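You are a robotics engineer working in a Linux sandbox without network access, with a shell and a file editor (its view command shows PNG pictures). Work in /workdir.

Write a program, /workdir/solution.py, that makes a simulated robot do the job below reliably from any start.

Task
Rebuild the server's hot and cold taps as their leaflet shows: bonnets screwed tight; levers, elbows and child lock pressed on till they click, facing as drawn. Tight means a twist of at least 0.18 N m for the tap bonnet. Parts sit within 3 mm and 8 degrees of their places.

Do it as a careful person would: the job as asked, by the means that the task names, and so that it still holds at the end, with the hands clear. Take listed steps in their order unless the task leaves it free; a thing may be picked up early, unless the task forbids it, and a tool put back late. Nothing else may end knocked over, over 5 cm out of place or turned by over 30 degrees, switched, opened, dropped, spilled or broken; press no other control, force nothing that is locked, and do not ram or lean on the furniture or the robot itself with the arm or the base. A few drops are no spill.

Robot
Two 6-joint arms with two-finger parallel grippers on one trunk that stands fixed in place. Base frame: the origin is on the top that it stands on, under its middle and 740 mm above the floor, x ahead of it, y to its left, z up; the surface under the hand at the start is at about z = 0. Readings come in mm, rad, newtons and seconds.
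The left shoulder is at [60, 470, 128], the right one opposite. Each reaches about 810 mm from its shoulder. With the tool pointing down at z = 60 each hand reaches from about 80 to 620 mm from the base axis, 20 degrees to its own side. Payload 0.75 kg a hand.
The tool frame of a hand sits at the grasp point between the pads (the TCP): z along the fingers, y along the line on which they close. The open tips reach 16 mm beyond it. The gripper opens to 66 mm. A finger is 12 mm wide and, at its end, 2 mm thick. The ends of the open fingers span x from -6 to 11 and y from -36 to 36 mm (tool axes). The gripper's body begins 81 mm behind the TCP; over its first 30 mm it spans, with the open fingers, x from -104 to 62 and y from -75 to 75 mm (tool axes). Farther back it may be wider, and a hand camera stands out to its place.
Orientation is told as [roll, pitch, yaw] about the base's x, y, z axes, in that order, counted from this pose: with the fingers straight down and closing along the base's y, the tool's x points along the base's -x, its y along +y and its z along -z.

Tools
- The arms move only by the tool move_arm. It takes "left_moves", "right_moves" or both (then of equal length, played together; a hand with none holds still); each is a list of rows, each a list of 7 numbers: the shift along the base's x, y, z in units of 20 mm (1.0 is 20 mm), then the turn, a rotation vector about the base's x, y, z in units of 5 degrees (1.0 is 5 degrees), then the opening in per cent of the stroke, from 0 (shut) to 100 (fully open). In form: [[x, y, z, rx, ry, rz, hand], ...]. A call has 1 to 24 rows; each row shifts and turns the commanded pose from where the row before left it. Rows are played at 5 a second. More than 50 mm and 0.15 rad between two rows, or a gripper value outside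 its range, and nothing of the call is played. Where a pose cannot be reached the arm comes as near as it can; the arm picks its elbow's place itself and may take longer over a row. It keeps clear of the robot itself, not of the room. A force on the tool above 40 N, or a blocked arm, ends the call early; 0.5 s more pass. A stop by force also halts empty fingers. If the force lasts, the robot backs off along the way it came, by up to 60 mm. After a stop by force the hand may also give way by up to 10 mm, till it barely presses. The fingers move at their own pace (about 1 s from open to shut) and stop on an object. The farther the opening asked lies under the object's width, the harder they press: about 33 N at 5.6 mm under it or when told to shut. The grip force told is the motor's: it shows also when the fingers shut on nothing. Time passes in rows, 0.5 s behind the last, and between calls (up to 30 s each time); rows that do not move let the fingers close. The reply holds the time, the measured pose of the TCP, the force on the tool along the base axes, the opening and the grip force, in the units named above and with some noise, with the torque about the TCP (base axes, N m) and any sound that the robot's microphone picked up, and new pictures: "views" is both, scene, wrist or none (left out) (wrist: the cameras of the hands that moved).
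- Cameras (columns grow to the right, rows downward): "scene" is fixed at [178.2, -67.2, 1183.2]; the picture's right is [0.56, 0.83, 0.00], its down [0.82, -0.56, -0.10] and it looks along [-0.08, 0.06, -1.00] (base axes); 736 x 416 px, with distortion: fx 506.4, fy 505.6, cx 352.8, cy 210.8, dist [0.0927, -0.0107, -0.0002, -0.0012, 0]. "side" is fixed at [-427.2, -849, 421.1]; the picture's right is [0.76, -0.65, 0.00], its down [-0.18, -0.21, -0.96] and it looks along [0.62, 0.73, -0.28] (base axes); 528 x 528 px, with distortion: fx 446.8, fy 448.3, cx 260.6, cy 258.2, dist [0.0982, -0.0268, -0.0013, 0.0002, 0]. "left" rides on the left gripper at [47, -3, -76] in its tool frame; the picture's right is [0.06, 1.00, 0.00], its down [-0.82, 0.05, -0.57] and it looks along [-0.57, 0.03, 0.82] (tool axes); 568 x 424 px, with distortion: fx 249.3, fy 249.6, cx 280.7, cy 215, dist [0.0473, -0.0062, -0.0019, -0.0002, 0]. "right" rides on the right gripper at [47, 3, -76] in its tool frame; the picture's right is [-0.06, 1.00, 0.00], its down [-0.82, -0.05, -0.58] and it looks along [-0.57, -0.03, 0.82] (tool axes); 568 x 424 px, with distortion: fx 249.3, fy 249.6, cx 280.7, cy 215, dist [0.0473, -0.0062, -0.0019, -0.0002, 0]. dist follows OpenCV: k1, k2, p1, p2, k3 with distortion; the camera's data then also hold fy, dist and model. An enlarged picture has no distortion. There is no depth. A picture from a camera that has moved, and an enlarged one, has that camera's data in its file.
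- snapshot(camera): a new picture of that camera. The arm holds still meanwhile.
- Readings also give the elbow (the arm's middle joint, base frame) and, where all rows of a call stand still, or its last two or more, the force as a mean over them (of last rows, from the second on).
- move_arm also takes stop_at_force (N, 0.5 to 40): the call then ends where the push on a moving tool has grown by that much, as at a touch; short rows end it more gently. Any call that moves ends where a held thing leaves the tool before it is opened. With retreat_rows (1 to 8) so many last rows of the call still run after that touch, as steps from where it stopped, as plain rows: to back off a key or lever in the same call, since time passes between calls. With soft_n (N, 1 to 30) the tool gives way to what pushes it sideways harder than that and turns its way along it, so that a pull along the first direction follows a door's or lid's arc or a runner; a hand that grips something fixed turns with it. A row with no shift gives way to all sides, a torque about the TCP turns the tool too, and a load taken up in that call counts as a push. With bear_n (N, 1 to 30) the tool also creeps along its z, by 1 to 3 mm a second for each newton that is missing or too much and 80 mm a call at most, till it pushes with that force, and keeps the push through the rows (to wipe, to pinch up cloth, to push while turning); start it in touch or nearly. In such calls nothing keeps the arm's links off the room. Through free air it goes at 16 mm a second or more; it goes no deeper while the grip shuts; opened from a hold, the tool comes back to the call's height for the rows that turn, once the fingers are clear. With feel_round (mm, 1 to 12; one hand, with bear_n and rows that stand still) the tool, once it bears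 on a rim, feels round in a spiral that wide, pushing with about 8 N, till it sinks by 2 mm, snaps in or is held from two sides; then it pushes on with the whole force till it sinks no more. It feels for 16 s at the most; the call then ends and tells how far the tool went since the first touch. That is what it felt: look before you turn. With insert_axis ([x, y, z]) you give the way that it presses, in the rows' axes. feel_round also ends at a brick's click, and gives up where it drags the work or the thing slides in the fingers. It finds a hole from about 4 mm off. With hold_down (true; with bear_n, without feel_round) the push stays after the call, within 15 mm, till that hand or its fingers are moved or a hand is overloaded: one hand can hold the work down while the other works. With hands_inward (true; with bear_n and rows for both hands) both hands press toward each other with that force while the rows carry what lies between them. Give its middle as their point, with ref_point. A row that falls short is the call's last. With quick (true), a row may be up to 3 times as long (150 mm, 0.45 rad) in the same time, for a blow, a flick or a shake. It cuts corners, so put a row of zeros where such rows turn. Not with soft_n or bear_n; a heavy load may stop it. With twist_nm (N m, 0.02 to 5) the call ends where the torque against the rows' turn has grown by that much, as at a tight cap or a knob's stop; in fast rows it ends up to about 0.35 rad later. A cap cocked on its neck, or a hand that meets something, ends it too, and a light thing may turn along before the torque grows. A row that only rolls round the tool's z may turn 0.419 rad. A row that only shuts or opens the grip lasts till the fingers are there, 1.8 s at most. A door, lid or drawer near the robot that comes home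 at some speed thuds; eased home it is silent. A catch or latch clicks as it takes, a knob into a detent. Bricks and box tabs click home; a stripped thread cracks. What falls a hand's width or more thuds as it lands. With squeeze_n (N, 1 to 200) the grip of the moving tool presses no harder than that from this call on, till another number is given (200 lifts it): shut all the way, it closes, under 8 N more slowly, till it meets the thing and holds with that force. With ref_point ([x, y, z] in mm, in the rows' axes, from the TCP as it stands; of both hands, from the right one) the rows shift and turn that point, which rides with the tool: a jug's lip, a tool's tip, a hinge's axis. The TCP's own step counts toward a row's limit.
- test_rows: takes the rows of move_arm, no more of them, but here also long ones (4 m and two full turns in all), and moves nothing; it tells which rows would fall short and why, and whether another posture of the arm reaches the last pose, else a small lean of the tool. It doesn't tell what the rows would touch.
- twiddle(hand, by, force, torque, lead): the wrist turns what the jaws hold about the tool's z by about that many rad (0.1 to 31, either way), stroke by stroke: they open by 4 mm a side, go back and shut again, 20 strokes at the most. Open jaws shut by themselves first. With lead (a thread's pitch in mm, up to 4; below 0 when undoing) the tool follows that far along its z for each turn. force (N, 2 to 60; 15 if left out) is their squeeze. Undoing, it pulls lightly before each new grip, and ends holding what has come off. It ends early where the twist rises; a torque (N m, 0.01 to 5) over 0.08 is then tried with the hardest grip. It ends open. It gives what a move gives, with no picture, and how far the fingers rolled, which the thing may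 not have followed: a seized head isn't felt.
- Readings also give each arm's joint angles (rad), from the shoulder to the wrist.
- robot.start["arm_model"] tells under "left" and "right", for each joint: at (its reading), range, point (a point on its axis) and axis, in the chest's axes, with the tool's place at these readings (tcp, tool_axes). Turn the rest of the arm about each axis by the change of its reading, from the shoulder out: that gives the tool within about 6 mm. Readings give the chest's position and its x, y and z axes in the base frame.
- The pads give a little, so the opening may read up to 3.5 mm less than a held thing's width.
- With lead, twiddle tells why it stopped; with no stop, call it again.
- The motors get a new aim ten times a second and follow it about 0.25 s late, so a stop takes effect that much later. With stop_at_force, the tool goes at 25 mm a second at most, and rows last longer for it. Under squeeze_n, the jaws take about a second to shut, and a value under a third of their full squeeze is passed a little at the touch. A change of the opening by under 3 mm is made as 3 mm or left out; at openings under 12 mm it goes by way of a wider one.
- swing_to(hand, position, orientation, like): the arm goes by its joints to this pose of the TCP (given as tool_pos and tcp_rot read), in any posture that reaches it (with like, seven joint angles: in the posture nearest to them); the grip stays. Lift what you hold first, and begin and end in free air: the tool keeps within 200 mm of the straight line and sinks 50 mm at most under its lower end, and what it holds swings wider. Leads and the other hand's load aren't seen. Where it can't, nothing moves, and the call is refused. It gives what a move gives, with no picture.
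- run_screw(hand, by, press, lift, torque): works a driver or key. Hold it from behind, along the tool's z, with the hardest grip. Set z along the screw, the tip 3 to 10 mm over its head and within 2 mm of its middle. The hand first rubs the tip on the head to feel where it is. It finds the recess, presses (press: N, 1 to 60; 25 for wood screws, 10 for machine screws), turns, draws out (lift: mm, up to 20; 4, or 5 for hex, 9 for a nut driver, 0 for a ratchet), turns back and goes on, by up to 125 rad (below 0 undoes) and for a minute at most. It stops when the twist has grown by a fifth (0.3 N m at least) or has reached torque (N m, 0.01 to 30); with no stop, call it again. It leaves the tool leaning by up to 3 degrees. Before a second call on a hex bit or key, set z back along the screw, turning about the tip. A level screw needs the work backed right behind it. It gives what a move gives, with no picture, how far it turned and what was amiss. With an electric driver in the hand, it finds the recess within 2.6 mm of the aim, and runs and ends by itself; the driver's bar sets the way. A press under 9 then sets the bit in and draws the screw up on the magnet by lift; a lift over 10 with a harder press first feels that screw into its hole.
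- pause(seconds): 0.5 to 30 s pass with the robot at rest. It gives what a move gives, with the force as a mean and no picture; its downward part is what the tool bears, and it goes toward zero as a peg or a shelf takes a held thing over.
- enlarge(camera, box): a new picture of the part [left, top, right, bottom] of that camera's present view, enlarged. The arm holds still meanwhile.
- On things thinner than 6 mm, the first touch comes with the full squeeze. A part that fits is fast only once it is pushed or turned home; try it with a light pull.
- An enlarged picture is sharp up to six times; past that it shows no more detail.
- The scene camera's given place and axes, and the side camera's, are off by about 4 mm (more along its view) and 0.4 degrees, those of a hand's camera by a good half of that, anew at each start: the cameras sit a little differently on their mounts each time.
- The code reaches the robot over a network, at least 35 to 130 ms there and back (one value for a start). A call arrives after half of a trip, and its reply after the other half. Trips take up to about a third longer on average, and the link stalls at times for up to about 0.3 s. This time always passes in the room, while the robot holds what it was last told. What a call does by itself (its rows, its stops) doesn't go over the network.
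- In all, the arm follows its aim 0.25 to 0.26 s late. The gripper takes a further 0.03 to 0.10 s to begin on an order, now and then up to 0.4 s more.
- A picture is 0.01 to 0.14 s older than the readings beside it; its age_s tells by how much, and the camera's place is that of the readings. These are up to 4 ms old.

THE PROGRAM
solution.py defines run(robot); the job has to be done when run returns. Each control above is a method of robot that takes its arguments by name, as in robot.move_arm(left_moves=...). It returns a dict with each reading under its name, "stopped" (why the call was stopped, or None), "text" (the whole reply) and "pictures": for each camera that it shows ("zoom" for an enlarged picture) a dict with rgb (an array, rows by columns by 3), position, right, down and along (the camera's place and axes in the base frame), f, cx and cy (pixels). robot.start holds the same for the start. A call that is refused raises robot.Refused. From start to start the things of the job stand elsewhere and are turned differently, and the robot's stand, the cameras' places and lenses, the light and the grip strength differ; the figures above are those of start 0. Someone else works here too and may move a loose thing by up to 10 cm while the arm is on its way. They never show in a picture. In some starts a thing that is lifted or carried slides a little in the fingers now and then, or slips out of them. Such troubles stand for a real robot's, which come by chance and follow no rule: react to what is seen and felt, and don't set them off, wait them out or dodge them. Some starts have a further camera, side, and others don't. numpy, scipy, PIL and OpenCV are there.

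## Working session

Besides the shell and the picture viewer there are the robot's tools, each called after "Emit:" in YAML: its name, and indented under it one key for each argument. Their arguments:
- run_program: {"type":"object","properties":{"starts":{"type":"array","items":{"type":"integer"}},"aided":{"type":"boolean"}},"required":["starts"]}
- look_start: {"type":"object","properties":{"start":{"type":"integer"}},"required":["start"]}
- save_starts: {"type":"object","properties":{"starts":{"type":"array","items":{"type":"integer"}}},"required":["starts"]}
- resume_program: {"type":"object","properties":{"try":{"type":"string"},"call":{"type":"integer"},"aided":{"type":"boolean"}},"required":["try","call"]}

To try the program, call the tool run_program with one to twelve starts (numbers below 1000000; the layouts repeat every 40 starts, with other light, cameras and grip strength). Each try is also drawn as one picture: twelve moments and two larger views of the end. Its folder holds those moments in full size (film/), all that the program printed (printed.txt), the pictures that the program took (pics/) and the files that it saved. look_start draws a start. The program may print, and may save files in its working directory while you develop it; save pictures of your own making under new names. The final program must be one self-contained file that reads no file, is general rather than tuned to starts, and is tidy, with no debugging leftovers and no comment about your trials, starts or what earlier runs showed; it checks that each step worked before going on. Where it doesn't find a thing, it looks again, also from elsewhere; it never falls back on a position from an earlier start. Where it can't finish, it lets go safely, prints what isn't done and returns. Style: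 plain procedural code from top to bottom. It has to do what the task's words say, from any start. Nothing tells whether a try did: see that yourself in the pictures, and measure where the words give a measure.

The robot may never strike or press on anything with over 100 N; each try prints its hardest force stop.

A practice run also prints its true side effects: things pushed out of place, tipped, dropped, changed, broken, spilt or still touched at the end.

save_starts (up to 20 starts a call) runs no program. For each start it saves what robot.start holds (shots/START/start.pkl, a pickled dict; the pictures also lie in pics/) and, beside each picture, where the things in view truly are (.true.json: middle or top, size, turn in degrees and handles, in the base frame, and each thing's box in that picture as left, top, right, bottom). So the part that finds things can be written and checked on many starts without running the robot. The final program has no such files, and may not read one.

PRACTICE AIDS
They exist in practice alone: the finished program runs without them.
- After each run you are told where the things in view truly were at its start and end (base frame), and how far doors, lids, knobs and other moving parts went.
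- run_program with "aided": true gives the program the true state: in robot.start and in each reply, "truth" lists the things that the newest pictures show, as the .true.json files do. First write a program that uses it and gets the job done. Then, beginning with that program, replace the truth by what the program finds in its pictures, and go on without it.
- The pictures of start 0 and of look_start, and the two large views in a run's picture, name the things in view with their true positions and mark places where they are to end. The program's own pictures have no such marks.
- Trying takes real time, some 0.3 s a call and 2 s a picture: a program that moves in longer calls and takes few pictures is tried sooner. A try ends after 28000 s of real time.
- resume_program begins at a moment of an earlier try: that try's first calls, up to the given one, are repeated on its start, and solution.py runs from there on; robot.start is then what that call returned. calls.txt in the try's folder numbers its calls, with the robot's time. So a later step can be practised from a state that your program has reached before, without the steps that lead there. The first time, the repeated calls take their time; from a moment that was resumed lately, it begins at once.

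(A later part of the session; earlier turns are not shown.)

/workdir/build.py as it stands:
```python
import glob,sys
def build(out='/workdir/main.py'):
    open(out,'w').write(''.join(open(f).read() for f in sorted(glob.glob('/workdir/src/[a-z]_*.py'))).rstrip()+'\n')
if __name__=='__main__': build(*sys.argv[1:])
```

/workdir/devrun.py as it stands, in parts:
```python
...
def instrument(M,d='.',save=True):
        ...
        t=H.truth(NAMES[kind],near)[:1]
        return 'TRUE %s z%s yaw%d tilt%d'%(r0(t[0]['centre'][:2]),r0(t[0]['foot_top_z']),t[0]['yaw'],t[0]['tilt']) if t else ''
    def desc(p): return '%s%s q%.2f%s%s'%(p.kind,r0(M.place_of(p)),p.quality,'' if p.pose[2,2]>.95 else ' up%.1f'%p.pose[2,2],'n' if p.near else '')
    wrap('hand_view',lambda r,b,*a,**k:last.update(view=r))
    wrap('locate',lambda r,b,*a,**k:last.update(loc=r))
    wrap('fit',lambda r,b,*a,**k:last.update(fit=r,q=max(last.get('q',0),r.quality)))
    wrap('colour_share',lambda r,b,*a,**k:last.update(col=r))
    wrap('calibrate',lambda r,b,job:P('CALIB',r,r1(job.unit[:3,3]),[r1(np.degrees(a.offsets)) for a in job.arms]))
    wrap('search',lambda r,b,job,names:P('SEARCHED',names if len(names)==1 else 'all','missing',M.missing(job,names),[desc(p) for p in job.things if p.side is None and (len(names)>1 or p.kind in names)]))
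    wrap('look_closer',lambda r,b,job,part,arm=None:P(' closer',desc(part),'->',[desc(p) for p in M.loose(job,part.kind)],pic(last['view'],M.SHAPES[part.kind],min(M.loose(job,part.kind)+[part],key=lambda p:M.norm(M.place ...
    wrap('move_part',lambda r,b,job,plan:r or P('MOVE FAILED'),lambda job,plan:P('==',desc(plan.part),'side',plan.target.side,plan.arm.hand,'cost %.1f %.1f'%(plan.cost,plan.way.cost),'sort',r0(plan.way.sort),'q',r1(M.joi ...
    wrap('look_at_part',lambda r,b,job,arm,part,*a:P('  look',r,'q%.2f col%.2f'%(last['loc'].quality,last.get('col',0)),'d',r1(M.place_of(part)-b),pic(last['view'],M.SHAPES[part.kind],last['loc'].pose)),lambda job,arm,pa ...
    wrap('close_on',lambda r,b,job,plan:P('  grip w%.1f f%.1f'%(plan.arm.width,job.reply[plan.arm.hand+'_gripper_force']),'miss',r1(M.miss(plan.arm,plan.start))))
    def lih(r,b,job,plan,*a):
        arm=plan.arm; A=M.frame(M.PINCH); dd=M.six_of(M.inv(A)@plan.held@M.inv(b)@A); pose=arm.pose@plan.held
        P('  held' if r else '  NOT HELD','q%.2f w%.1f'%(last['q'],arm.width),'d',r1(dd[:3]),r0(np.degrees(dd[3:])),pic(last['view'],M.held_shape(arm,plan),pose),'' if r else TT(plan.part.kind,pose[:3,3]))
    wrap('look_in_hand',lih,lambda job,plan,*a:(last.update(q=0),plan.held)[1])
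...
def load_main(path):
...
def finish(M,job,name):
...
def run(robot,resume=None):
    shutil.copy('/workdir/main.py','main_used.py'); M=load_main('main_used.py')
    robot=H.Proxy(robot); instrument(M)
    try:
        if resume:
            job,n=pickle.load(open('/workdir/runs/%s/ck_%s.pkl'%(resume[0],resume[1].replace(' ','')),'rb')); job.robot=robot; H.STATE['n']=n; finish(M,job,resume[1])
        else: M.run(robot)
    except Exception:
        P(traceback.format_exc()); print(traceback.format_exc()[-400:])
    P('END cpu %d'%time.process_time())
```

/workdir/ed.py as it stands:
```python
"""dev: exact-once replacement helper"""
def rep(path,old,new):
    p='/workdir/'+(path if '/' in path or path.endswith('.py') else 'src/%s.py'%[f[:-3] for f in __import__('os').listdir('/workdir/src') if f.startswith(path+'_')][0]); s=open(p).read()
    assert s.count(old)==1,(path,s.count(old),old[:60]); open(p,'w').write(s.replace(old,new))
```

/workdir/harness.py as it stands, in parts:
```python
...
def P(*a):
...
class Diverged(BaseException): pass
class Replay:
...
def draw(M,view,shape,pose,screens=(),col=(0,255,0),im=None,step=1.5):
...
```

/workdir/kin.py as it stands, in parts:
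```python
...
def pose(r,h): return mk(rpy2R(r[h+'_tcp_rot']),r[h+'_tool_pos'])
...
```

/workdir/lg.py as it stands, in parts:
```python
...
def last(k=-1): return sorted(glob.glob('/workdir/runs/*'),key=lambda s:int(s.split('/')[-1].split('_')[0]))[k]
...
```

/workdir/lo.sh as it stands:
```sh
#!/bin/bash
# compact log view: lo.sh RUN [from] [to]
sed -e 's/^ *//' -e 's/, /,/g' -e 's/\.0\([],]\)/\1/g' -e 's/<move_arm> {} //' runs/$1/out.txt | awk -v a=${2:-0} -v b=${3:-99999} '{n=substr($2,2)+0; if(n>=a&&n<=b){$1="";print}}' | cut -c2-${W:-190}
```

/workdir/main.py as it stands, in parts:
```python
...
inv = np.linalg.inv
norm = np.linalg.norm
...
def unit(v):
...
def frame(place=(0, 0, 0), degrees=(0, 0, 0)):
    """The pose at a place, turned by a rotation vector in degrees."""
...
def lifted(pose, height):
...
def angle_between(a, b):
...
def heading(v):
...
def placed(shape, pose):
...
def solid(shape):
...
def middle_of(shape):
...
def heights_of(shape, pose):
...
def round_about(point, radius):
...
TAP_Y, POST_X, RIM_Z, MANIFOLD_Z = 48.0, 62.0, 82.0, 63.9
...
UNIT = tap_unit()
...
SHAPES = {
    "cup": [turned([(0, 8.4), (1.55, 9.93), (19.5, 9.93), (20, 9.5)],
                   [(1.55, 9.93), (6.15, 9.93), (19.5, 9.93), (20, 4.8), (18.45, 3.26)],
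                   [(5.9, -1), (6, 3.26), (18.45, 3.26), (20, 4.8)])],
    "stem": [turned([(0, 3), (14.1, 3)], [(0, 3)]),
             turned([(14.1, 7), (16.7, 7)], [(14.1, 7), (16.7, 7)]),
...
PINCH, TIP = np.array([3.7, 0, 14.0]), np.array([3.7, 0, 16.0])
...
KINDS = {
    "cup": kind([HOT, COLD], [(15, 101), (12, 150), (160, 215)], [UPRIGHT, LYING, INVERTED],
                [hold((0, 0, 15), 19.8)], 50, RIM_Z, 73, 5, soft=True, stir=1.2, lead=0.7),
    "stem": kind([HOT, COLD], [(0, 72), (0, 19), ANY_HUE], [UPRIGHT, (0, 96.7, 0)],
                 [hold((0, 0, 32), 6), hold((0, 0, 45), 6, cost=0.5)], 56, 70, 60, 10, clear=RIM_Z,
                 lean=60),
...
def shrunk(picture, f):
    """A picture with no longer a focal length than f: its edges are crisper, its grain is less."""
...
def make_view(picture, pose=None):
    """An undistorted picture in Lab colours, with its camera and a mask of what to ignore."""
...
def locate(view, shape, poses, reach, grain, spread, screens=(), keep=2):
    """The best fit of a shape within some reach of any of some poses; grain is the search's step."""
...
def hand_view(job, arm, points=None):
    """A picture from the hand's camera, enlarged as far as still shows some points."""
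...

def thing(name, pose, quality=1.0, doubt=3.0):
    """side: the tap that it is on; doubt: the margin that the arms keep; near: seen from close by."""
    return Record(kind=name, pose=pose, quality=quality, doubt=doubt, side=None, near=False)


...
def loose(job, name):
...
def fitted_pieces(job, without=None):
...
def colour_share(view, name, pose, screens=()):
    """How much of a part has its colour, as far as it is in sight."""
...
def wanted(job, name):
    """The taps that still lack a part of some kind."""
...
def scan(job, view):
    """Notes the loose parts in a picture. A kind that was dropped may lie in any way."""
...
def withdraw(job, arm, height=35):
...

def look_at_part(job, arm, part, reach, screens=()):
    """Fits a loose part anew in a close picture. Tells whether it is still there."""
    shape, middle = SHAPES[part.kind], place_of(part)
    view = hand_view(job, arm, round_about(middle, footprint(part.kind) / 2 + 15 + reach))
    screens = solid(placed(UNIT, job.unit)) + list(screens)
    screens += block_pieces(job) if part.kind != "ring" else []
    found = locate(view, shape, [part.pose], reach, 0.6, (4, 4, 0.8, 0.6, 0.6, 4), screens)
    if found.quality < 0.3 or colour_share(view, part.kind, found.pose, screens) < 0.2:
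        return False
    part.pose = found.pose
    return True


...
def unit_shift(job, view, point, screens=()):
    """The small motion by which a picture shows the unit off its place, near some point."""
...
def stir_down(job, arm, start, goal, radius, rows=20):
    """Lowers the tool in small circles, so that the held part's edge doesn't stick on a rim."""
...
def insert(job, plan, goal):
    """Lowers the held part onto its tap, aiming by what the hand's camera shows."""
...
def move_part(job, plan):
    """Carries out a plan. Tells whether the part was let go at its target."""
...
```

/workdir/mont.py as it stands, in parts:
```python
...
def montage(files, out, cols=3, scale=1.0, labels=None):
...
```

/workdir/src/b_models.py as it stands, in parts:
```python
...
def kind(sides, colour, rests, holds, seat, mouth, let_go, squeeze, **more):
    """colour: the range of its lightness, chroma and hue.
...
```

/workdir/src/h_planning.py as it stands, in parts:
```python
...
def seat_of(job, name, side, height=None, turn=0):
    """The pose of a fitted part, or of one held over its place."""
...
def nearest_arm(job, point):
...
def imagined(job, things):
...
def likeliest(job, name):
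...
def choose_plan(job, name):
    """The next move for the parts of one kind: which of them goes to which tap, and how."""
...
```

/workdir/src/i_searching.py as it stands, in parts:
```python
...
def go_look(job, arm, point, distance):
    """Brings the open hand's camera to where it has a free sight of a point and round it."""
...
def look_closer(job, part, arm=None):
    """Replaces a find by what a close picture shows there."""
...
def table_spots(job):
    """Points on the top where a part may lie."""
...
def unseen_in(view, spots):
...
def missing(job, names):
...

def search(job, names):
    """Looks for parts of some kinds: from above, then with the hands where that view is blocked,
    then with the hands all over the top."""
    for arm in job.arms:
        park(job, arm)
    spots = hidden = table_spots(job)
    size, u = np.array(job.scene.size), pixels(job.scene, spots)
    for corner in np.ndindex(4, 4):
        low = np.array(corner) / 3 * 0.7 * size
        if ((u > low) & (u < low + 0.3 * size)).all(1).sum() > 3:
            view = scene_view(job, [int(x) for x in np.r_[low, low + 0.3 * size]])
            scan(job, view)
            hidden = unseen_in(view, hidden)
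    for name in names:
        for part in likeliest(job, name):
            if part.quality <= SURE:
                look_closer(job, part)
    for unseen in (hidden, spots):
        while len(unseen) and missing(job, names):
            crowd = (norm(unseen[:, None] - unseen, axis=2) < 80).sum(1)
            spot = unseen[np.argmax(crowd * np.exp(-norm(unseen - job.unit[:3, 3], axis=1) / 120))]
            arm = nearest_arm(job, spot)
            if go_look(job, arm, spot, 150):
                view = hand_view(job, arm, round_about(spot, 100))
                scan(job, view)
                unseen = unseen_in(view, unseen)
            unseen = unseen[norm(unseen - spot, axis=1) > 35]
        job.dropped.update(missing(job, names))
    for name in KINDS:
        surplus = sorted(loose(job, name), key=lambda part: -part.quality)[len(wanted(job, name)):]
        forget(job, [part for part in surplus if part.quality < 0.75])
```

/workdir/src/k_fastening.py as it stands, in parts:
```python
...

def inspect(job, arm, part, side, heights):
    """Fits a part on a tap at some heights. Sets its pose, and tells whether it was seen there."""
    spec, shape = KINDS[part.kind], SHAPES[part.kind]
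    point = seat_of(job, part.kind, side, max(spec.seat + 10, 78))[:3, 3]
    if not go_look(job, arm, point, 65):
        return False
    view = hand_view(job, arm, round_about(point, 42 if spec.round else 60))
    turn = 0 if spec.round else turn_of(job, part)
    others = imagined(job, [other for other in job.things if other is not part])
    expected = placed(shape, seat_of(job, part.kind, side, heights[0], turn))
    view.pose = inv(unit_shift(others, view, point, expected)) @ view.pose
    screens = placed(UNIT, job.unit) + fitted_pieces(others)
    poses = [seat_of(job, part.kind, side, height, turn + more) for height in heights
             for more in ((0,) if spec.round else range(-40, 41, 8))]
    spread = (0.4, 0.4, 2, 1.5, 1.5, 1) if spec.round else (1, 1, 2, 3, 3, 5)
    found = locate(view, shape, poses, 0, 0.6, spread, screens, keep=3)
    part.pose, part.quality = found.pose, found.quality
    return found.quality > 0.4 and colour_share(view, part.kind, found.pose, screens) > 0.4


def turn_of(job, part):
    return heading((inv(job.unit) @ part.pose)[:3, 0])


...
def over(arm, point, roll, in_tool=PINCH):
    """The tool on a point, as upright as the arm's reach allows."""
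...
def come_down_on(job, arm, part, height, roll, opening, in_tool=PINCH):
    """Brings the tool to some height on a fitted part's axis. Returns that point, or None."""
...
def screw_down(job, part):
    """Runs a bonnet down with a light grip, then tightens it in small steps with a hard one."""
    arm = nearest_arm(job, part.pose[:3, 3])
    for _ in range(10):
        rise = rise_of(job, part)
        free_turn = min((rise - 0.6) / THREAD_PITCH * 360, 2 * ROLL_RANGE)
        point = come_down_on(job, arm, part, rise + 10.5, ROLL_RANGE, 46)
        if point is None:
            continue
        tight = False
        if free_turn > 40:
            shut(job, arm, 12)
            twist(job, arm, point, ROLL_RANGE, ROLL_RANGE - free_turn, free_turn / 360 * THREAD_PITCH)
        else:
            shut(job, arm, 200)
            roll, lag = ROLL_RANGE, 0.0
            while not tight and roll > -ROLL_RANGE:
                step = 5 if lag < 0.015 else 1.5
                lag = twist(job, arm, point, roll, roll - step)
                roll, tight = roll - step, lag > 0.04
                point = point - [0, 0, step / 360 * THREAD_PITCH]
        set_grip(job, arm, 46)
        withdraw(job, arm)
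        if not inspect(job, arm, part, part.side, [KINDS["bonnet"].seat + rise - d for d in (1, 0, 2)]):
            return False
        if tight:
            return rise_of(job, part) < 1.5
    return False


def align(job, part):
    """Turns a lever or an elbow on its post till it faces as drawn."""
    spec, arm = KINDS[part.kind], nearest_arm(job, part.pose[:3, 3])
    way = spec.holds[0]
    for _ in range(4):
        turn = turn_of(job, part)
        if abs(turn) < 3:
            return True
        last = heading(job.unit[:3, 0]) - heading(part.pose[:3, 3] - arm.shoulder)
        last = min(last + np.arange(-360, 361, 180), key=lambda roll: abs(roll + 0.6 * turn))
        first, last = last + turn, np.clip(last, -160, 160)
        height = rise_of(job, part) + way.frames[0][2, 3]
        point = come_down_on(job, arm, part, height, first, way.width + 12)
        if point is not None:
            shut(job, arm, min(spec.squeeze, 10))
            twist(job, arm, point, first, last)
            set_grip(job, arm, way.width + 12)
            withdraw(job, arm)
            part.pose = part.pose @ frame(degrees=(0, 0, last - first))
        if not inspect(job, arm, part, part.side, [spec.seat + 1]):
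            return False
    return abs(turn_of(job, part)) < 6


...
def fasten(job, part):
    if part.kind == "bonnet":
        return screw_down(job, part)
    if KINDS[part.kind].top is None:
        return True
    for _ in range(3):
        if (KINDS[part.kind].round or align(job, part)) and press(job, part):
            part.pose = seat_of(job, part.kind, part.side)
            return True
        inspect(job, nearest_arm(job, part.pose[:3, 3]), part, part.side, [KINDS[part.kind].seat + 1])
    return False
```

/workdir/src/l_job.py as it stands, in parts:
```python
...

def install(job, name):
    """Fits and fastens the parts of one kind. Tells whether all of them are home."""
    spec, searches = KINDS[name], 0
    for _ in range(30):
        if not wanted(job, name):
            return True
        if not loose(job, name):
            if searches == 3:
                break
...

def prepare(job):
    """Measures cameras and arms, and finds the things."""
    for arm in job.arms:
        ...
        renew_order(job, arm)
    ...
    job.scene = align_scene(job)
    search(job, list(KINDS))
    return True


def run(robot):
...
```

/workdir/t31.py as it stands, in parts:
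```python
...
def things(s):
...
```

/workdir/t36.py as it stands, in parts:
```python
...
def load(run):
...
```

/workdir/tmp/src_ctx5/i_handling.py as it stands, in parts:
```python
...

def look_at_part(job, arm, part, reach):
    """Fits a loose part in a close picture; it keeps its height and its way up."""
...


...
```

```bash
cd /workdir && python - <<'E'
from ed import rep
s=open('src/k_fastening.py').read()
a=s.index('def inspect'); b=s.index('def turn_of')
s=s[:a]+'''def inspect(job, arm, part, side, height):
    """Fits a part on a tap anew: upright near some height, or else perched there at any slant.
    Tells whether it was seen."""
    spec, shape = KINDS[part.kind], SHAPES[part.kind]
    point = seat_of(job, part.kind, side, max(spec.seat + 10, 78))[:3, 3]
    if not go_look(job, arm, point, 65):
        return False
    view = hand_view(job, arm, round_about(point, 45 if spec.round else 60))
    turn = 0 if spec.round else turn_of(job, part)
    others = imagined(job, [other for other in job.things if other is not part])
    expected = placed(shape, seat_of(job, part.kind, side, height, turn))
    view.pose = inv(unit_shift(others, view, point, expected)) @ view.pose
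    screens = placed(UNIT, job.unit) + fitted_pieces(others)
    poses = [seat_of(job, part.kind, side, height + up, turn + more) for up in (0, -1, 1)
             for more in ((0,) if spec.round else range(-40, 41, 8))]
    spread = (0.4, 0.4, 2, 1.5, 1.5, 1) if spec.round else (1, 1, 2, 3, 3, 5)
    found = locate(view, shape, poses, 0, 0.6, spread, screens, keep=3)
    if found.quality < 0.68:
        middle, mouth = frame(middle_of(shape)), min(spec.mouth, RIM_Z if part.kind == "ring" else 200)
        slants = [frame(degrees=tilt * np.array([np.cos(a), np.sin(a), 0]))
                  for tilt in (10, 25, 40, 60) for a in np.radians(range(0, 360, 30))]
        poses = [seat_of(job, part.kind, side, mouth - down, turn) @ middle @ slant @ inv(middle)
                 for down in (0, 6) for slant in slants]
        perched = locate(view, shape, poses, 9, 0.8, PERCHED, screens, keep=5)
        if perched.quality > max(found.quality + 0.12, 0.5):
            found = perched
    part.pose, part.quality = found.pose, found.quality
    return found.quality > 0.42 and colour_share(view, part.kind, found.pose, screens) > 0.4


def sits(job, part, side, rise):
    """Whether a part is on its tap's axis, at most by some height over its seat."""
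    off = inv(seat_of(job, part.kind, side)) @ part.pose
    return norm(off[:2, 3]) < 3 and off[2, 3] < rise and angle_between(off[:3, 2], [0, 0, 1]) < 9


'''+s[b:]
open('src/k_fastening.py','w').write(s)
rep('k','''[KINDS["bonnet"].seat + rise - d for d in (1, 0, 2)]''','''KINDS["bonnet"].seat + rise - 1''')
rep('k','''[spec.seat + 1])''','''spec.seat + 1)''')
rep('k','''[KINDS[part.kind].seat + 1])''','''KINDS[part.kind].seat + 1)''')
rep('k','''def align(''','''def push_ring_down(job, part):
    """Pushes a ring that hangs on the tap's neck down to its seat, with a finger on either side."""
    arm = nearest_arm(job, part.pose[:3, 3])
    for _ in range(4):
        if sits(job, part, part.side, 2):
            return True
        roll = (heading(part.pose[:3, 2]) - heading(part.pose[:3, 3] - arm.shoulder)) % 180 - 90
        height = heights_of(SHAPES["ring"], part.pose)[1] + 2 - KINDS["ring"].seat
        point = come_down_on(job, arm, part, height, roll, 31, TIP)
        if point is not None:
            start = over(arm, point, roll, TIP)
            stir_down(job, arm, start, lifted(start, 7 - height), 1.0)
            withdraw(job, arm, 40)
        inspect(job, arm, part, part.side, KINDS["ring"].seat)
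    return sits(job, part, part.side, 3)


def align(''')
rep('k','''        return screw_down(job, part)
''','''        return screw_down(job, part)
    if part.kind == "ring":
        return push_ring_down(job, part)
''')
rep('g','''def thing(name, pose, quality=1.0, doubt=3.0):
    """side: the tap that it is on; doubt: the margin that the arms keep; near: seen from close by."""
    return Record(kind=name, pose=pose, quality=quality, doubt=doubt, side=None, near=False)
''','''RESTING, PERCHED = (4, 4, 0.8, 0.6, 0.6, 4), (4, 4, 3, 8, 8, 8)


def thing(name, pose, quality=1.0, doubt=3.0):
    """side: the tap that it is on; doubt: the margin that the arms keep; near: seen from close by;
    spread: how far a new fit may move it."""
    return Record(kind=name, pose=pose, quality=quality, doubt=doubt, side=None, near=False,
                  spread=RESTING)
''')
rep('j','''(4, 4, 0.8, 0.6, 0.6, 4), screens)''','''part.spread, screens)''')
rep('j','''    screens = solid(placed(UNIT, job.unit)) + list(screens)
''','''    screens = solid(placed(UNIT, job.unit)) + fitted_pieces(job)
''')
rep('j','''def look_at_part(job, arm, part, reach, screens=()):''','''def look_at_part(job, arm, part, reach):''')
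s=open('src/l_job.py').read()
a=s.index('def install'); b=s.index('def prepare')
s=s[:a]+'''def note_on_tap(job, arm, part, side):
    """Looks how a part has come to lie on a tap: in its place, perched there, or not at all."""
    spec = KINDS[part.kind]
    rise = 6 if part.kind == "bonnet" else 1 if spec.top else 0
    if not inspect(job, arm, part, side, spec.seat + rise):
        job.dropped.add(part.kind)
        return
    job.things.append(part)
    if sits(job, part, side, rise + 3) or part.kind == "ring":
        part.side, part.doubt = side, 0.5
    else:
        part.spread, part.near, part.quality = PERCHED, True, 1.5


def install(job, name):
    """Fits and fastens the parts of one kind. Tells whether all of them are home."""
    searches, fastened = 0, []
    for _ in range(40):
        for part in job.things:
            if part.kind == name and part.side and part.side not in fastened:
                if not fasten(job, part):
                    print(f"The {name} could not be fastened.")
                    return False
                fastened.append(part.side)
        if not wanted(job, name):
            return True
        if loose(job, name):
            plan = choose_plan(job, name)
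            unsure = [part for part in ([plan.part] if plan else likeliest(job, name)) if not part.near]
            if unsure:
                look_closer(job, unsure[0], plan and plan.arm)
            elif plan is None:
                print(f"No grip reaches the {name}.")
                return False
            elif move_part(job, plan) and plan.target.side:
                note_on_tap(job, plan.arm, plan.part, plan.target.side)
        elif searches < 4:
            searches += 1
            for side in wanted(job, name):
                note_on_tap(job, job.arms[searches % 2], thing(name, seat_of(job, name, side)), side)
            if missing(job, [name]):
                search(job, [name], searches > 1)
        else:
            break
    print(f"The {name} was not found, or it would not go into its place.")
    return False


'''+s[b:]
s=s.replace("search(job, list(KINDS))","search(job, list(KINDS), False)")
open('src/l_job.py','w').write(s)
rep('i','''def search(job, names):
    """Looks for parts of some kinds: from above, then with the hands where that view is blocked,
    then with the hands all over the top."""''','''def search(job, names, everywhere):
    """Looks for parts of some kinds: from above, then with the hands, either where that view is
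    blocked or everywhere."""''')
s=open('src/i_searching.py').read()
a=s.index('    for unseen in (hidden, spots):'); b=s.index('    for name in KINDS:\n        surplus')
s=s[:a]+'''    unseen = spots if everywhere else unseen
    while len(unseen) and missing(job, names):
        crowd = (norm(unseen[:, None] - unseen, axis=2) < 80).sum(1)
        spot = unseen[np.argmax(crowd * np.exp(-norm(unseen - job.unit[:3, 3], axis=1) / 120))]
        arm = nearest_arm(job, spot)
        if go_look(job, arm, spot, 150):
            view = hand_view(job, arm, round_about(spot, 100))
            scan(job, view)
            unseen = unseen_in(view, unseen)
        unseen = unseen[norm(unseen - spot, axis=1) > 50]
    job.dropped.update(missing(job, names))
'''+s[b:]
s=s.replace("spots = hidden = table_spots(job)","spots = unseen = table_spots(job)").replace("hidden = unseen_in(view, hidden)","unseen = unseen_in(view, unseen)")
open('src/i_searching.py','w').write(s)
rep('devrun.py',"lambda r,b,job,names:P('SEARCHED'","lambda r,b,job,names,*a:P('SEARCHED'")
rep('devrun.py',"[desc(p) for p in job.things if p.side is None and (len(names)>1 or p.kind in names)]","[desc(p) for p in job.things if p.side is None and (p.quality<.7 if len(names)>1 else p.kind in names)]")
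rep('devrun.py',"job.robot=robot; H.STATE['n']=n;","job.robot=robot; [setattr(t,'spread',getattr(t,'spread',M.RESTING)) for t in job.things]; H.STATE['n']=n;")
rep('devrun.py',"P(traceback.format_exc()); print(traceback.format_exc()[-400:])","e=traceback.format_exc(); P('DEV ABORT' if 'dev: ' in e[-60:] else e); print(e[-40:] if 'dev: ' in e[-60:] else e[-400:])")
E
python build.py; cat > solution.py <<'E'
import sys; sys.path.insert(0,'/workdir')
from devrun import run
E
cat > t38.py <<'E'
# offline: inspect on the wedged cup of 033_start7 and the perched elbow of 034
import io,pickle,copy,numpy as np,harness as H,devrun as D,main as M
from mont import montage
import os
def grab(run,ns,resume=None):
    d='runs/'+run; O=D.load_main(d+'/main_used.py'); rb=H.Replay(d,io.StringIO()); out=[]; H.STATE['n']=0
    ins=O.inspect; hv=O.hand_view; last={}
    def hv2(*a,**k): last['v']=hv(*a,**k); last['p']=last['v'].pose.copy(); return last['v']
    def ins2(job,arm,part,side,h):
        p=copy.deepcopy(part); r=ins(job,arm,part,side,h); j=copy.copy(job); j.robot=None; j.things=[t for t in j.things if t is not part]; v=last['v']; v.pose=last['p']
        if H.STATE['n'] in ns: out.append(copy.deepcopy((j,v,p,side,h[0])))
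        if H.STATE['n']>=max(ns): raise H.Diverged()
        return r
    O.inspect=ins2; O.hand_view=hv2
    try:
        if resume:
            job,n=pickle.load(open(resume,'rb')); job.robot=rb; H.STATE['n']=n; D.finish(O,job,'ring')
        else: O.run(rb)
    except H.Diverged as e: print(e)
    return out
if not os.path.exists('tmp/insp.pkl'):
    pickle.dump(grab('033_start7',(65,94))+grab('034_start0',(324,573,624,687),'runs/033_start0/ck_ring.pkl'),open('tmp/insp.pkl','wb'))
ims=[]
for job,v,part,side,h in pickle.load(open('tmp/insp.pkl','rb')):
    k=min(560/v.f,1); w=M.make_view(M.shrunk(dict(rgb=v.rgb,f=v.f,cx=v.centre[0],cy=v.centre[1]),560),v.pose); w.mask=M.cv2.resize(v.mask,w.size,interpolation=0)
    M.go_look=lambda *a:True; M.hand_view=lambda *a:w
    r=M.inspect(job,None,part,side,h); o=M.inv(M.seat_of(job,part.kind,side))@part.pose
    print(part.kind,r,'%.2f'%part.quality,o[:3,3],M.angle_between(o[:3,2],[0,0,1]),M.sits(job,part,side,3))
    ims.append(H.draw(M,w,M.SHAPES[part.kind],part.pose,M.placed(M.UNIT,job.unit)))
montage(ims,'tmp/a.png',3,.8,list(range(len(ims))))
E
timeout 550 python -u t38.py
```

```text
cup True 0.51 [-0.16  0.39  2.09] 0.16727880177075605 True
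cup True 0.62 [-0.01  3.88 33.04] 43.242044789108576 False
ring True 0.84 [0.57 0.01 7.9 ] 13.054071258855963 False
elbow True 0.81 [-0.7  -0.53  5.93] 16.769564265877584 False
elbow True 0.79 [-0.52 -1.05  6.9 ] 18.353529738106253 False
elbow False 0.24 [-0.72 -0.61  1.34] 0.9742531597730202 True
```

View /workdir/tmp/a.png

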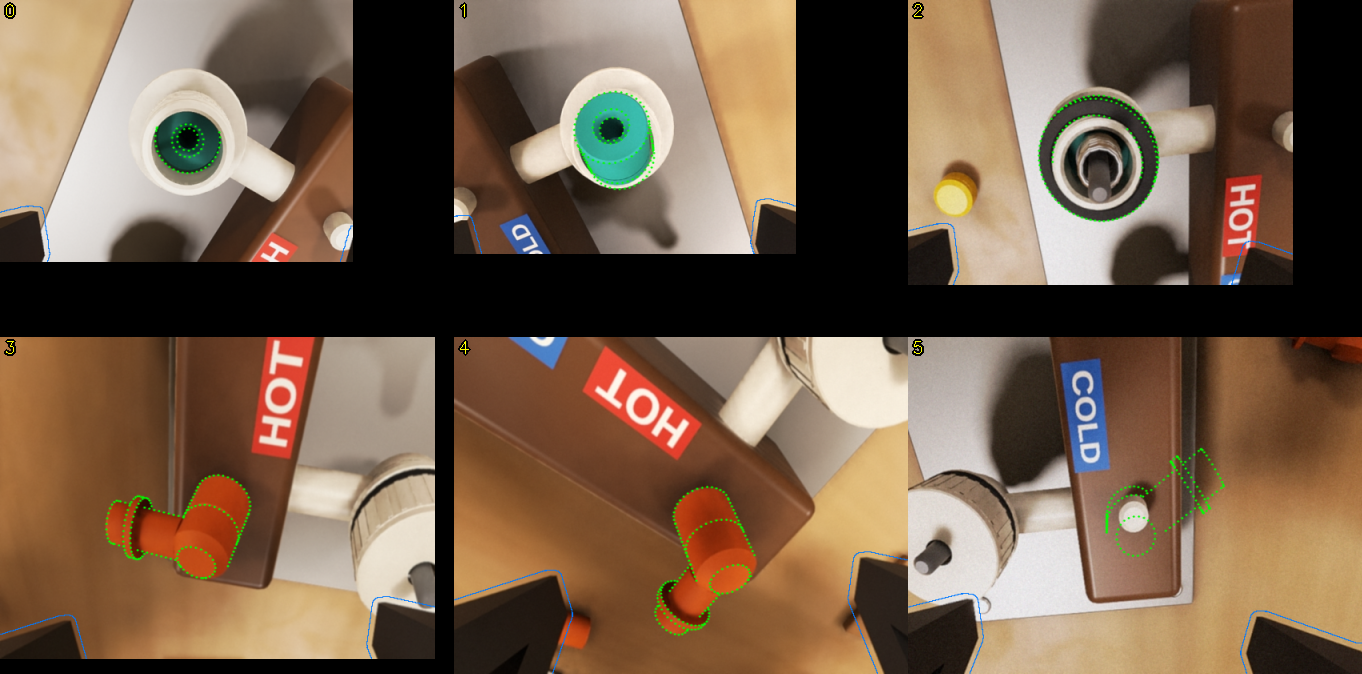

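```bash
cd /workdir && python - <<'E'
from ed import rep
rep('l','sits(job, part, side, rise + 3)','sits(job, part, side, rise + 4.5)')
E
python build.py
```

```text
(no output)
```

Emit:
run_program:
  starts: [1,2,3,6]
  aided: true

```text
start 1: the program ran to its end; ended at 1505 s after 874 calls; force stops 0; side effects: none; picture: runs/035_start1/film.png
truly, at the start (base frame, mm): valve cup middle [84.0, 4.0, 10.0], turned -63.0 degrees; valve stem middle [80.0, 223.0, 26.0], turned 177.0 degrees; valve spring middle [272.0, 344.0, 8.0], turned -104.0 degrees; sealing ring middle [313.0, 256.0, 21.0], turned -113.0 degrees; valve cup middle [60.0, -257.0, 10.0], turned 123.0 degrees; valve stem middle [155.0, -33.0, 26.0], turned -91.0 degrees; valve spring middle [390.0, 34.0, 8.0], turned -84.0 degrees; sealing ring middle [315.0, -270.0, 21.0], turned -86.0 degrees; tap bonnet middle [101.0, -141.0, 12.0], turned -90.0 degrees; red tap lever middle [233.0, -227.0, 13.0], turned -35.0 degrees; inlet elbow middle [403.0, 186.0, 8.0], turned -8.0 degrees; tap bonnet middle [384.0, -244.0, 12.0], turned 160.0 degrees; blue tap lever middle [135.0, 173.0, 10.0], turned -129.0 degrees; inlet elbow middle [120.0, -295.0, 8.0], turned 172.0 degrees; child lock button middle [192.0, -377.0, 7.0], turned 14.0 degrees; tap parts block middle [311.0, -222.0, 10.0], turned -86.0 degrees
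truly, at the end (base frame, mm): valve cup middle [242.0, 39.0, 60.0], turned -90.0 degrees; valve stem middle [242.0, 38.0, 82.0], turned -156.0 degrees; sealing ring middle [242.0, 37.0, 69.0], turned -123.0 degrees; valve cup middle [242.0, -58.0, 60.0], turned 87.0 degrees; valve stem middle [241.0, -58.0, 82.0], turned -105.0 degrees; valve spring middle [242.0, 38.0, 81.0], turned -84.0 degrees; sealing ring middle [242.0, -59.0, 69.0], turned -91.0 degrees; tap bonnet middle [242.0, -58.0, 83.0], turned -180.0 degrees; red tap lever middle [222.0, 39.0, 108.0], turned -92.0 degrees; inlet elbow middle [314.0, 38.0, 78.0], turned -90.0 degrees; tap bonnet middle [242.0, 38.0, 83.0], turned -156.0 degrees; blue tap lever middle [222.0, -58.0, 104.0], turned -89.0 degrees; inlet elbow middle [314.0, -58.0, 78.0], turned -89.0 degrees; child lock button middle [192.0, -377.0, 7.0], turned 14.0 degrees; tap leaflet middle [546.0, -7.0, 133.0], turned -91.0 degrees; tap parts block middle [311.0, -221.0, 10.0], turned -86.0 degrees
^^^^
RuntimeError: dev: search too long

start 2: the program ran to its end; ended at 1354 s after 898 calls; force stops 0; side effects: none; picture: runs/035_start2/film.png
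truly, at the start (base frame, mm): valve cup middle [137.0, 130.0, 10.0], turned 4.0 degrees; valve stem middle [160.0, 291.0, 26.0], turned -81.0 degrees; valve spring middle [181.0, -32.0, 8.0], turned 55.0 degrees; sealing ring middle [354.0, 258.0, 21.0], turned -84.0 degrees; valve cup middle [426.0, -113.0, 10.0], turned -108.0 degrees; valve stem middle [506.0, -328.0, 26.0], turned 81.0 degrees; valve spring middle [351.0, -428.0, 8.0], turned 40.0 degrees; sealing ring middle [330.0, -284.0, 21.0], turned -102.0 degrees; tap bonnet middle [121.0, -7.0, 12.0], turned 118.0 degrees; red tap lever middle [166.0, -314.0, 13.0], turned -178.0 degrees; inlet elbow middle [379.0, 409.0, 8.0], turned 174.0 degrees; tap bonnet middle [453.0, 108.0, 12.0], turned 33.0 degrees; blue tap lever middle [181.0, -130.0, 10.0], turned -35.0 degrees; inlet elbow middle [439.0, -48.0, 8.0], turned 140.0 degrees; child lock button middle [239.0, -346.0, 7.0], turned -19.0 degrees; tap parts block middle [359.0, 211.0, 10.0], turned -84.0 degrees
truly, at the end (base frame, mm): valve cup middle [292.0, 38.0, 60.0], turned 12.0 degrees; valve stem middle [292.0, 38.0, 82.0], turned -78.0 degrees; valve spring middle [291.0, 38.0, 81.0], turned 69.0 degrees; sealing ring middle [291.0, 38.0, 69.0], turned -82.0 degrees; valve cup middle [292.0, -58.0, 60.0], turned -101.0 degrees; valve stem middle [292.0, -59.0, 82.0], turned 128.0 degrees; valve spring middle [294.0, -59.0, 81.0], turned 74.0 degrees; sealing ring middle [292.0, -58.0, 69.0], turned -77.0 degrees; tap bonnet middle [292.0, -58.0, 83.0], turned 134.0 degrees; red tap lever middle [272.0, 38.0, 108.0], turned -91.0 degrees; inlet elbow middle [364.0, -58.0, 78.0], turned -92.0 degrees; tap bonnet middle [292.0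, 38.0, 83.0], turned 15.0 degrees; blue tap lever middle [271.0, -59.0, 104.0], turned -88.0 degrees; inlet elbow middle [364.0, 38.0, 78.0], turned -91.0 degrees; child lock button middle [239.0, -346.0, 7.0], turned -19.0 degrees; tap parts block middle [340.0, -237.0, 10.0], turned -103.0 degrees
The lock was not found, or it would not go into its place.
Not done: lock

start 3: the program ran to its end; ended at 1508 s after 897 calls; force stops 1, the hardest at 40 N; side effects: none; picture: runs/035_start3/film.png
truly, at the start (base frame, mm): valve cup middle [86.0, 312.0, 10.0], turned 78.0 degrees; valve stem middle [387.0, -87.0, 26.0], turned 92.0 degrees; valve spring middle [78.0, 120.0, 8.0], turned 3.0 degrees; sealing ring middle [386.0, 354.0, 21.0], turned -97.0 degrees; valve cup middle [218.0, -123.0, 10.0], turned 130.0 degrees; valve stem middle [237.0, -182.0, 26.0], turned -75.0 degrees; valve spring middle [431.0, 9.0, 8.0], turned -178.0 degrees; sealing ring middle [356.0, -236.0, 21.0], turned -95.0 degrees; tap bonnet middle [184.0, -55.0, 12.0], turned -10.0 degrees; red tap lever middle [444.0, -102.0, 13.0], turned 20.0 degrees; inlet elbow middle [160.0, 315.0, 8.0], turned -19.0 degrees; tap bonnet middle [170.0, 10.0, 12.0], turned -131.0 degrees; blue tap lever middle [254.0, 212.0, 10.0], turned -122.0 degrees; inlet elbow middle [181.0, -202.0, 8.0], turned 64.0 degrees; child lock button middle [463.0, -211.0, 7.0], turned 153.0 degrees; tap parts block middle [380.0, 306.0, 10.0], turned -97.0 degrees
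truly, at the end (base frame, mm): valve cup middle [292.0, 88.0, 60.0], turned 98.0 degrees; valve stem middle [292.0, 88.0, 82.0], turned 107.0 degrees; valve spring middle [291.0, 88.0, 81.0], turned 44.0 degrees; sealing ring middle [292.0, 89.0, 69.0], turned -90.0 degrees; valve cup middle [292.0, -8.0, 60.0], turned 132.0 degrees; valve stem middle [292.0, -8.0, 82.0], turned -74.0 degrees; valve spring middle [292.0, -8.0, 81.0], turned 166.0 degrees; sealing ring middle [291.0, -7.0, 69.0], turned -91.0 degrees; tap bonnet middle [292.0, -8.0, 83.0], turned -25.0 degrees; red tap lever middle [272.0, 87.0, 108.0], turned -88.0 degrees; inlet elbow middle [364.0, 87.0, 78.0], turned -92.0 degrees; tap bonnet middle [292.0, 88.0, 83.0], turned -173.0 degrees; blue tap lever middle [272.0, -8.0, 104.0], turned -91.0 degrees; inlet elbow middle [364.0, -7.0, 78.0], turned -84.0 degrees; child lock button middle [463.0, -211.0, 7.0], turned 153.0 degrees; tap parts block middle [380.0, 306.0, 10.0], turned -97.0 degrees
The lock was not found, or it would not go into its place.
Not done: lock

start 6: the program ran to its end; ended at 425 s after 270 calls; force stops 0; side effects: none; picture: runs/035_start6/film.png
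truly, at the start (base frame, mm): valve cup middle [378.0, 65.0, 10.0], turned 74.0 degrees; valve stem middle [149.0, -106.0, 26.0], turned -179.0 degrees; valve spring middle [365.0, 190.0, 8.0], turned -38.0 degrees; sealing ring middle [300.0, 284.0, 21.0], turned -116.0 degrees; valve cup middle [42.0, -147.0, 10.0], turned -127.0 degrees; valve stem middle [370.0, 133.0, 26.0], turned -46.0 degrees; valve spring middle [215.0, -389.0, 8.0], turned -117.0 degrees; sealing ring middle [217.0, -296.0, 21.0], turned -94.0 degrees; tap bonnet middle [415.0, 10.0, 12.0], turned 98.0 degrees; red tap lever middle [128.0, -203.0, 13.0], turned -116.0 degrees; inlet elbow middle [122.0, 204.0, 8.0], turned -20.0 degrees; tap bonnet middle [409.0, -358.0, 12.0], turned 129.0 degrees; blue tap lever middle [386.0, -97.0, 10.0], turned 50.0 degrees; inlet elbow middle [313.0, -164.0, 8.0], turned -12.0 degrees; child lock button middle [162.0, 6.0, 7.0], turned 80.0 degrees; tap parts block middle [221.0, -249.0, 10.0], turned -94.0 degrees
truly, at the end (base frame, mm): valve cup middle [241.0, 38.0, 60.0], turned 44.0 degrees; valve stem middle [241.0, -58.0, 82.0], turned 165.0 degrees; valve spring middle [242.0, 38.0, 81.0], turned -51.0 degrees; sealing ring middle [245.0, 39.0, 80.0], turned -125.0 degrees; valve cup middle [242.0, -58.0, 60.0], turned -154.0 degrees; valve stem middle [241.0, 38.0, 82.0], turned -63.0 degrees; valve spring middle [241.0, -58.0, 81.0], turned -92.0 degrees; sealing ring middle [217.0, -296.0, 21.0], turned -94.0 degrees; tap bonnet middle [415.0, 10.0, 12.0], turned 98.0 degrees; red tap lever middle [128.0, -203.0, 13.0], turned -116.0 degrees; inlet elbow middle [122.0, 204.0, 8.0], turned -20.0 degrees; tap bonnet middle [409.0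, -358.0, 12.0], turned 129.0 degrees; blue tap lever middle [386.0, -97.0, 10.0], turned 50.0 degrees; inlet elbow middle [313.0, -164.0, 8.0], turned -12.0 degrees; child lock button middle [162.0, 6.0, 7.0], turned 80.0 degrees; tap parts block middle [221.0, -249.0, 10.0], turned -94.0 degrees
The ring could not be fastened.
Not done: ring, bonnet, elbow, red lever, blue lever, lock
```

```bash
cd /workdir; ./lo.sh 035_start6 200 | grep -v "look True\| held q"; echo; ./lo.sh 035_start3 | sed -n '/STEP elbow/,$p' | grep -v "look True\| held q" | cut -c1-165 | head -90
```

```text
#202 lowered True us q0.79 [-0.5,-0.4,-0.1] from [-0.5,-0.1,-0.1] to [0.5,0.4,-0] dF [6,-14,7] w13.2 lean 1
#206 INSPECT spring 1 True q0.81 col0.94 [0.5,0.8,1.5] tilt0 turn0 us q0.78 [-0.3,-0.7,0.5] pic44 TRUE [242,38] z[73,89] yaw-51 tilt0
#206 STEP ring cpu 56
#208 closer ring[309,284,20] q0.82 -> ['ring[224,-298,20] q0.84','ring[307,285,21] q1.00n'] pic45
#208 == ring[307,285,21] q1.00n side 1 left cost 2.5 1.2 sort [0,0,0] q [-0.6,0.1,2.2,0,0.9,0.2]
#215 grip w4.3 f12.7 miss [0.9,0.8]
#231 INSPECT ring 1 True q0.80 col0.99 [1.5,0.5,10.9] tilt36 turn0 us q0.75 [-0.5,-0.2,0.6] pic52 TRUE [245,39] z[62,97] yaw-125 tilt37
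#237 down on ring left h27.5 roll-9 True us q0.84 [-0.4,-0.5,0.2]
#238 lowered True us q0.84 [-0.4,-0.5,0.2] from [-0.6,-0.1,-0.3] to [0.7,-1.2,1.1] dF [6,-14,7] w30.0 lean 0
#241 INSPECT ring 1 True q0.80 col1.00 [1.5,0.6,10.9] tilt36 turn0 us q0.74 [-0.3,-0.4,0.7] pic53 TRUE [245,39] z[62,97] yaw-125 tilt37
#245 down on ring left h27.6 roll-9 True us q0.83 [-0.5,-0.5,-0.1]
#246 lowered True us q0.83 [-0.5,-0.5,-0.1] from [0.5,0.1,1.1] to [-1.7,-0.4,0.2] dF [0,0,-1] w30.2 lean 0
#249 INSPECT ring 1 True q0.81 col1.00 [1.5,0.5,11] tilt36 turn0 us q0.76 [-0.6,-0.3,0.3] pic54 TRUE [245,39] z[62,97] yaw-125 tilt37
#254 down on ring left h27.6 roll-9 True us q0.83 [-0.5,-0.4,0.2]
#255 lowered True us q0.83 [-0.5,-0.4,0.2] from [0.2,0.2,-0.4] to [-0.9,1.5,-0.8] dF [7,-13,5] w30.0 lean 0
#258 INSPECT ring 1 True q0.81 col1.00 [1.5,0.5,10.9] tilt36 turn0 us q0.75 [-0.3,-0.4,0.3] pic55 TRUE [245,39] z[62,97] yaw-125 tilt37
#265 down on ring left h27.6 roll-9 True us q0.82 [-0.5,-0.6,-0.1]
#266 lowered True us q0.82 [-0.5,-0.6,-0.1] from [0.1,-0.4,0.6] to [-1.1,-0.1,-0] dF [6,-15,8] w30.0 lean 0
#269 INSPECT ring 1 True q0.81 col0.99 [1.5,0.6,10.9] tilt36 turn0 us q0.75 [-0.3,-0.5,0.4] pic56 TRUE [245,39] z[62,97] yaw-125 tilt37
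#269 INSTALL FAILED ring
#270 END cpu 68

#482 STEP elbow cpu 74
#482 == elbow[163,314,10] q1.05 up-0.0n side None left cost 12.8 4.4 sort [1,-60,0] q [-0.3,-0.2,2.7,-0.7,0.9,-1]
#485 left hand out of reach,approached as far as the arm can: row 6 (row 6: the arm would meet the robot's body; short by 6.0 mm and 0.0 rad)
#487 MOVE FAILED
#489 closer elbow[164,318,9] q1.05 up-0.0 -> ['elbow[184,-201,10] q0.90 up-0.0','elbow[164,315,10] q1.08 up-0.0n'] pic87
#489 == elbow[164,315,10] q1.08 up-0.0n side None left cost 13.0 7.7 sort [1,45,0] q [-0.1,-0.1,2.8,-0.9,1,2.5]
#492 left hand out of reach,approached as far as the arm can: row 3 (row 3: the arm would meet the robot's body; short by 5.0 mm and 0.0 rad)
#494 MOVE FAILED
#496 closer elbow[164,319,8] q1.08 up0.0 -> ['elbow[184,-201,10] q0.90 up-0.0','elbow[164,316,10] q1.09 up-0.0n'] pic89
#496 == elbow[164,316,10] q1.09 up-0.0n side None left cost 16.8 8.4 sort [1,-60,0] q [-0.3,-0.2,2.7,-0.7,0.9,-1]
#500 left hand out of reach,approached as far as the arm can: row 6 (row 6: the arm would meet the robot's body; short by 6.0 mm and 0.0 rad)
#502 MOVE FAILED
#504 closer elbow[164,318,9] q1.09 up-0.0 -> ['elbow[184,-201,10] q0.90 up-0.0','elbow[164,315,10] q1.09 up-0.0n'] pic91
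#504 == elbow[164,315,10] q1.09 up-0.0n side None left cost 17.1 11.8 sort [1,45,0] q [-0.1,-0.1,2.8,-0.9,1,2.5]
#507 left hand out of reach,approached as far as the arm can: row 2 (row 2: the arm would meet the robot's body; short by 3.0 mm and 0.0 rad)
#509 MOVE FAILED
#511 closer elbow[164,319,8] q1.09 up0.0 -> ['elbow[184,-201,10] q0.90 up-0.0','elbow[164,315,10] q1.10 up-0.0n'] pic93
#511 == elbow[164,315,10] q1.10 up-0.0n side None left cost 17.4 2.2 sort [2,-8,0] q [-1,-0.3,2.7,0,0.8,-0.7]
#519 grip w25.3 f7.2 miss [1,0.1]
#528 put down [5,150,11] TRUE [17,142] z[-3,19] yaw-90 tilt90
#530 closer elbow[20,140,10] q1.00 up0.0 -> ['elbow[184,-201,10] q0.90 up-0.0','elbow[21,139,10] q1.08 up-0.0n'] pic98
#530 == elbow[21,139,10] q1.08 up-0.0n side None left cost 11.2 5.9 sort [1,45,0] q [-1.2,0.4,2,-0.8,1.2,2.3]
#539 grip w32.5 f9.4 miss [0.8,0.3]
#548 put down [150,140,0] TRUE [156,142] z[0,28] yaw-90 tilt0
#550 closer elbow[160,140,15] q1.00 -> ['elbow[184,-201,10] q0.90 up-0.0','elbow[161,141,15] q0.92n'] pic103
#550 == elbow[161,141,15] q0.92n side 1 left cost 0.6 0.4 sort [0,0,0] q [-1.3,0.2,2.1,-0,0.9,-1.3]
#558 grip w14.8 f9.4 miss [1.2,1.3]
#568 lowered True us q0.73 [-0.2,0.8,-1.2] from [-0,-0.4,-0.4] to [0.4,-0.4,1.9] dF [8,-7,8] w17.5 lean 0
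#572 INSPECT elbow 1 True q0.85 col0.94 [-0.5,0.2,2] tilt0 turn-2 us q0.64 [-0.1,0.5,-1.8] pic109 TRUE [364,87] z[65,93] yaw-92 tilt0
#577 down on elbow left h32.0 roll0 True us q0.70 [0.1,0.5,-1]
#579 play True tipz 90.7 [-7.4,9.9,4.6]
#580 heard: snap
#580 play True tipz 89.6 [-5.4,7.3,0.7]
#581 PRESSED elbow True
#584 closer elbow[184,-201,10] q0.90 up-0.0 -> ['elbow[185,-201,10] q1.09 up-0.0n'] pic110
#584 == elbow[185,-201,10] q1.09 up-0.0n side None right cost 11.4 6.0 sort [1,45,0] q [1.6,0.3,2.1,-0.7,1.3,2.4]
#592 grip w34.4 f5.1 miss [0.8,1.1]
#603 put down [435,-348,0] TRUE [436,-338] z[0,28] yaw-30 tilt0
#605 closer elbow[440,-340,15] q1.00 -> ['elbow[441,-339,14] q0.91n'] pic115
#605 == elbow[441,-339,14] q0.91n side -1 right cost 0.5 0.1 sort [0,0,0] q [0.3,0.3,1.9,-0,1,-0.7]
#614 grip w15.6 f6.1 miss [1,0.5]
#625 lowered True us q0.72 [-0.3,-0.2,-0.4] from [-0.4,-0,0.5] to [1.6,-0,5.7] dF [13,17,-2] w17.3 lean 1
#629 INSPECT elbow -1 True q0.83 col0.93 [-0.9,0.2,4.8] tilt12 turn3 us q0.73 [0,-0.8,0.5] pic121 TRUE [366,-8] z[63,99] yaw-86 tilt13
#629 == elbow[371,-7,81] q1.50n side -1 right cost 0.9 0.3 sort [0,-15,0] q [1,0.7,0.9,-0,1.5,0.9]
#640 grip w17.7 f8.2 miss [0.7,1.3]
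#654 lowered True us q0.73 [-0.6,0.1,-0.4] from [-0.6,-0,0.5] to [-0.6,0.1,0.2] dF [2,0,0] w17.5 lean 13
#658 INSPECT elbow -1 True q0.84 col0.79 [-0.7,0.3,1.1] tilt0 turn2 us q0.71 [-0.2,-0.4,0.2] pic127 TRUE [364,-8] z[65,93] yaw-88 tilt0
#667 down on elbow right h32.0 roll0 True us q0.79 [0.2,-0.3,-0.3]
#669 play True tipz 92.2 [2.1,0.6,-2]
#670 play True tipz 95.1 [-4,-7.9,-4]
#671 play True tipz 93.4 [4,5.8,-0.2]
#672 heard: snap
#672 play True tipz 94.4 [-3.8,-5.2,-4.1]
#673 PRESSED elbow True
#673 STEP red lever cpu 263
#675 closer red lever[449,-102,13] q0.91 -> ['red lever[449,-103,12] q1.06n'] pic128
#675 == red lever[449,-103,12] q1.06n side 1 right cost 3.1 1.5 sort [0,-22,0] q [0.6,0.8,1.1,0.4,1.3,-1.7]
#684 grip w21.1 f12.8 miss [2.3,2.1]
#695 lowered True us q0.71 [-0.7,0.2,0] from [-0.2,0.4,0] to [-0.6,0.7,2.5] dF [11,37,6] w21.1 lean 22
#699 INSPECT red lever 1 True q0.90 col1.00 [0.3,0.2,1.5] tilt6 turn1 us q0.80 [0.2,0,0.3] pic134 TRUE [271,87] z[91,124] yaw-88 tilt6
#707 down on red lever left h22.8 roll0 True us q0.83 [0.2,-0.1,-0.1]
#709 heard: snap
#709 play True tipz 111.9 [-4.1,6.1,2.7]
#710 PRESSED red lever True
#710 STEP blue lever cpu 267
#712 closer blue lever[259,211,9] q0.95 -> ['blue lever[259,213,9] q1.14n'] pic135
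#712 == blue lever[259,213,9] q1.14n side -1 left cost 0.4 0.2 sort [0,0,0] q [-0.9,0.2,2.1,0,0.9,-0.1]
#719 grip w21.1 f12.1 miss [0.9,0.2]
#733 lowered True us q0.81 [-0.2,0.2,-1.1] from [0.3,-0.6,-1.3] to [0.7,-0.1,3.5] dF [2,1,1] w21.1 lean 2
#737 INSPECT blue lever -1 True q0.89 col0.99 [0.3,-0.2,1.2] tilt6 turn0 us q0.75 [0.6,0.1,-0.3] pic141 TRUE [271,-8] z[92,117] yaw-91 tilt6
#749 down on blue lever right h22.8 roll0 True us q0.82 [-0.1,-0.2,0]
#751 play True tipz 113.4 [-2.6,-4.8,6.8]
#752 play True tipz 113.4 [-6.1,-11,0.3]
#753 play True tipz 113.4 [-1.5,-2.8,3.6]
#754 heard: snap | stopped in row 5 (right hand): the force on the tool passed its limit at 40 N [cmd=meas]
#754 play False tipz 112.1 [1.6,2.1,2.6]
#756 PRESSED blue lever True
#756 STEP lock cpu 270
#758 closer lock[467,-212,7] q0.84 -> ['lock[468,-212,7] q1.04n'] pic142
#758 == lock[468,-212,7] q1.04n side 1 right cost 1.7 1.1 sort [0,-22,0] q [0.6,0.4,1.8,-0,0.5,0.1]
#762 look False q0.84 col0.05 d [0,0,0] pic144
#763 MOVE FAILED
#765 closer lock[467,-211,7] q1.04 -> ['lock[468,-212,7] q1.04n'] pic145
#765 == lock[468,-212,7] q1.04n side 1 right cost 1.7 1.1 sort [0,-22,0] q [0.6,0.4,1.8,-0,0.5,0.1]
#769 look False q0.86 col0.12 d [0,0,0] pic147
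#770 MOVE FAILED
#772 closer lock[467,-212,6] q1.04 -> ['lock[468,-212,7] q1.04n'] pic148
#772 == lock[468,-212,7] q1.04n side 1 right cost 1.7 1.1 sort [0,-22,0] q [0.6,0.4,1.8,-0,0.5,0.1]
#776 look False q0.86 col0.07 d [0,0,0] pic150
#777 MOVE FAILED
```

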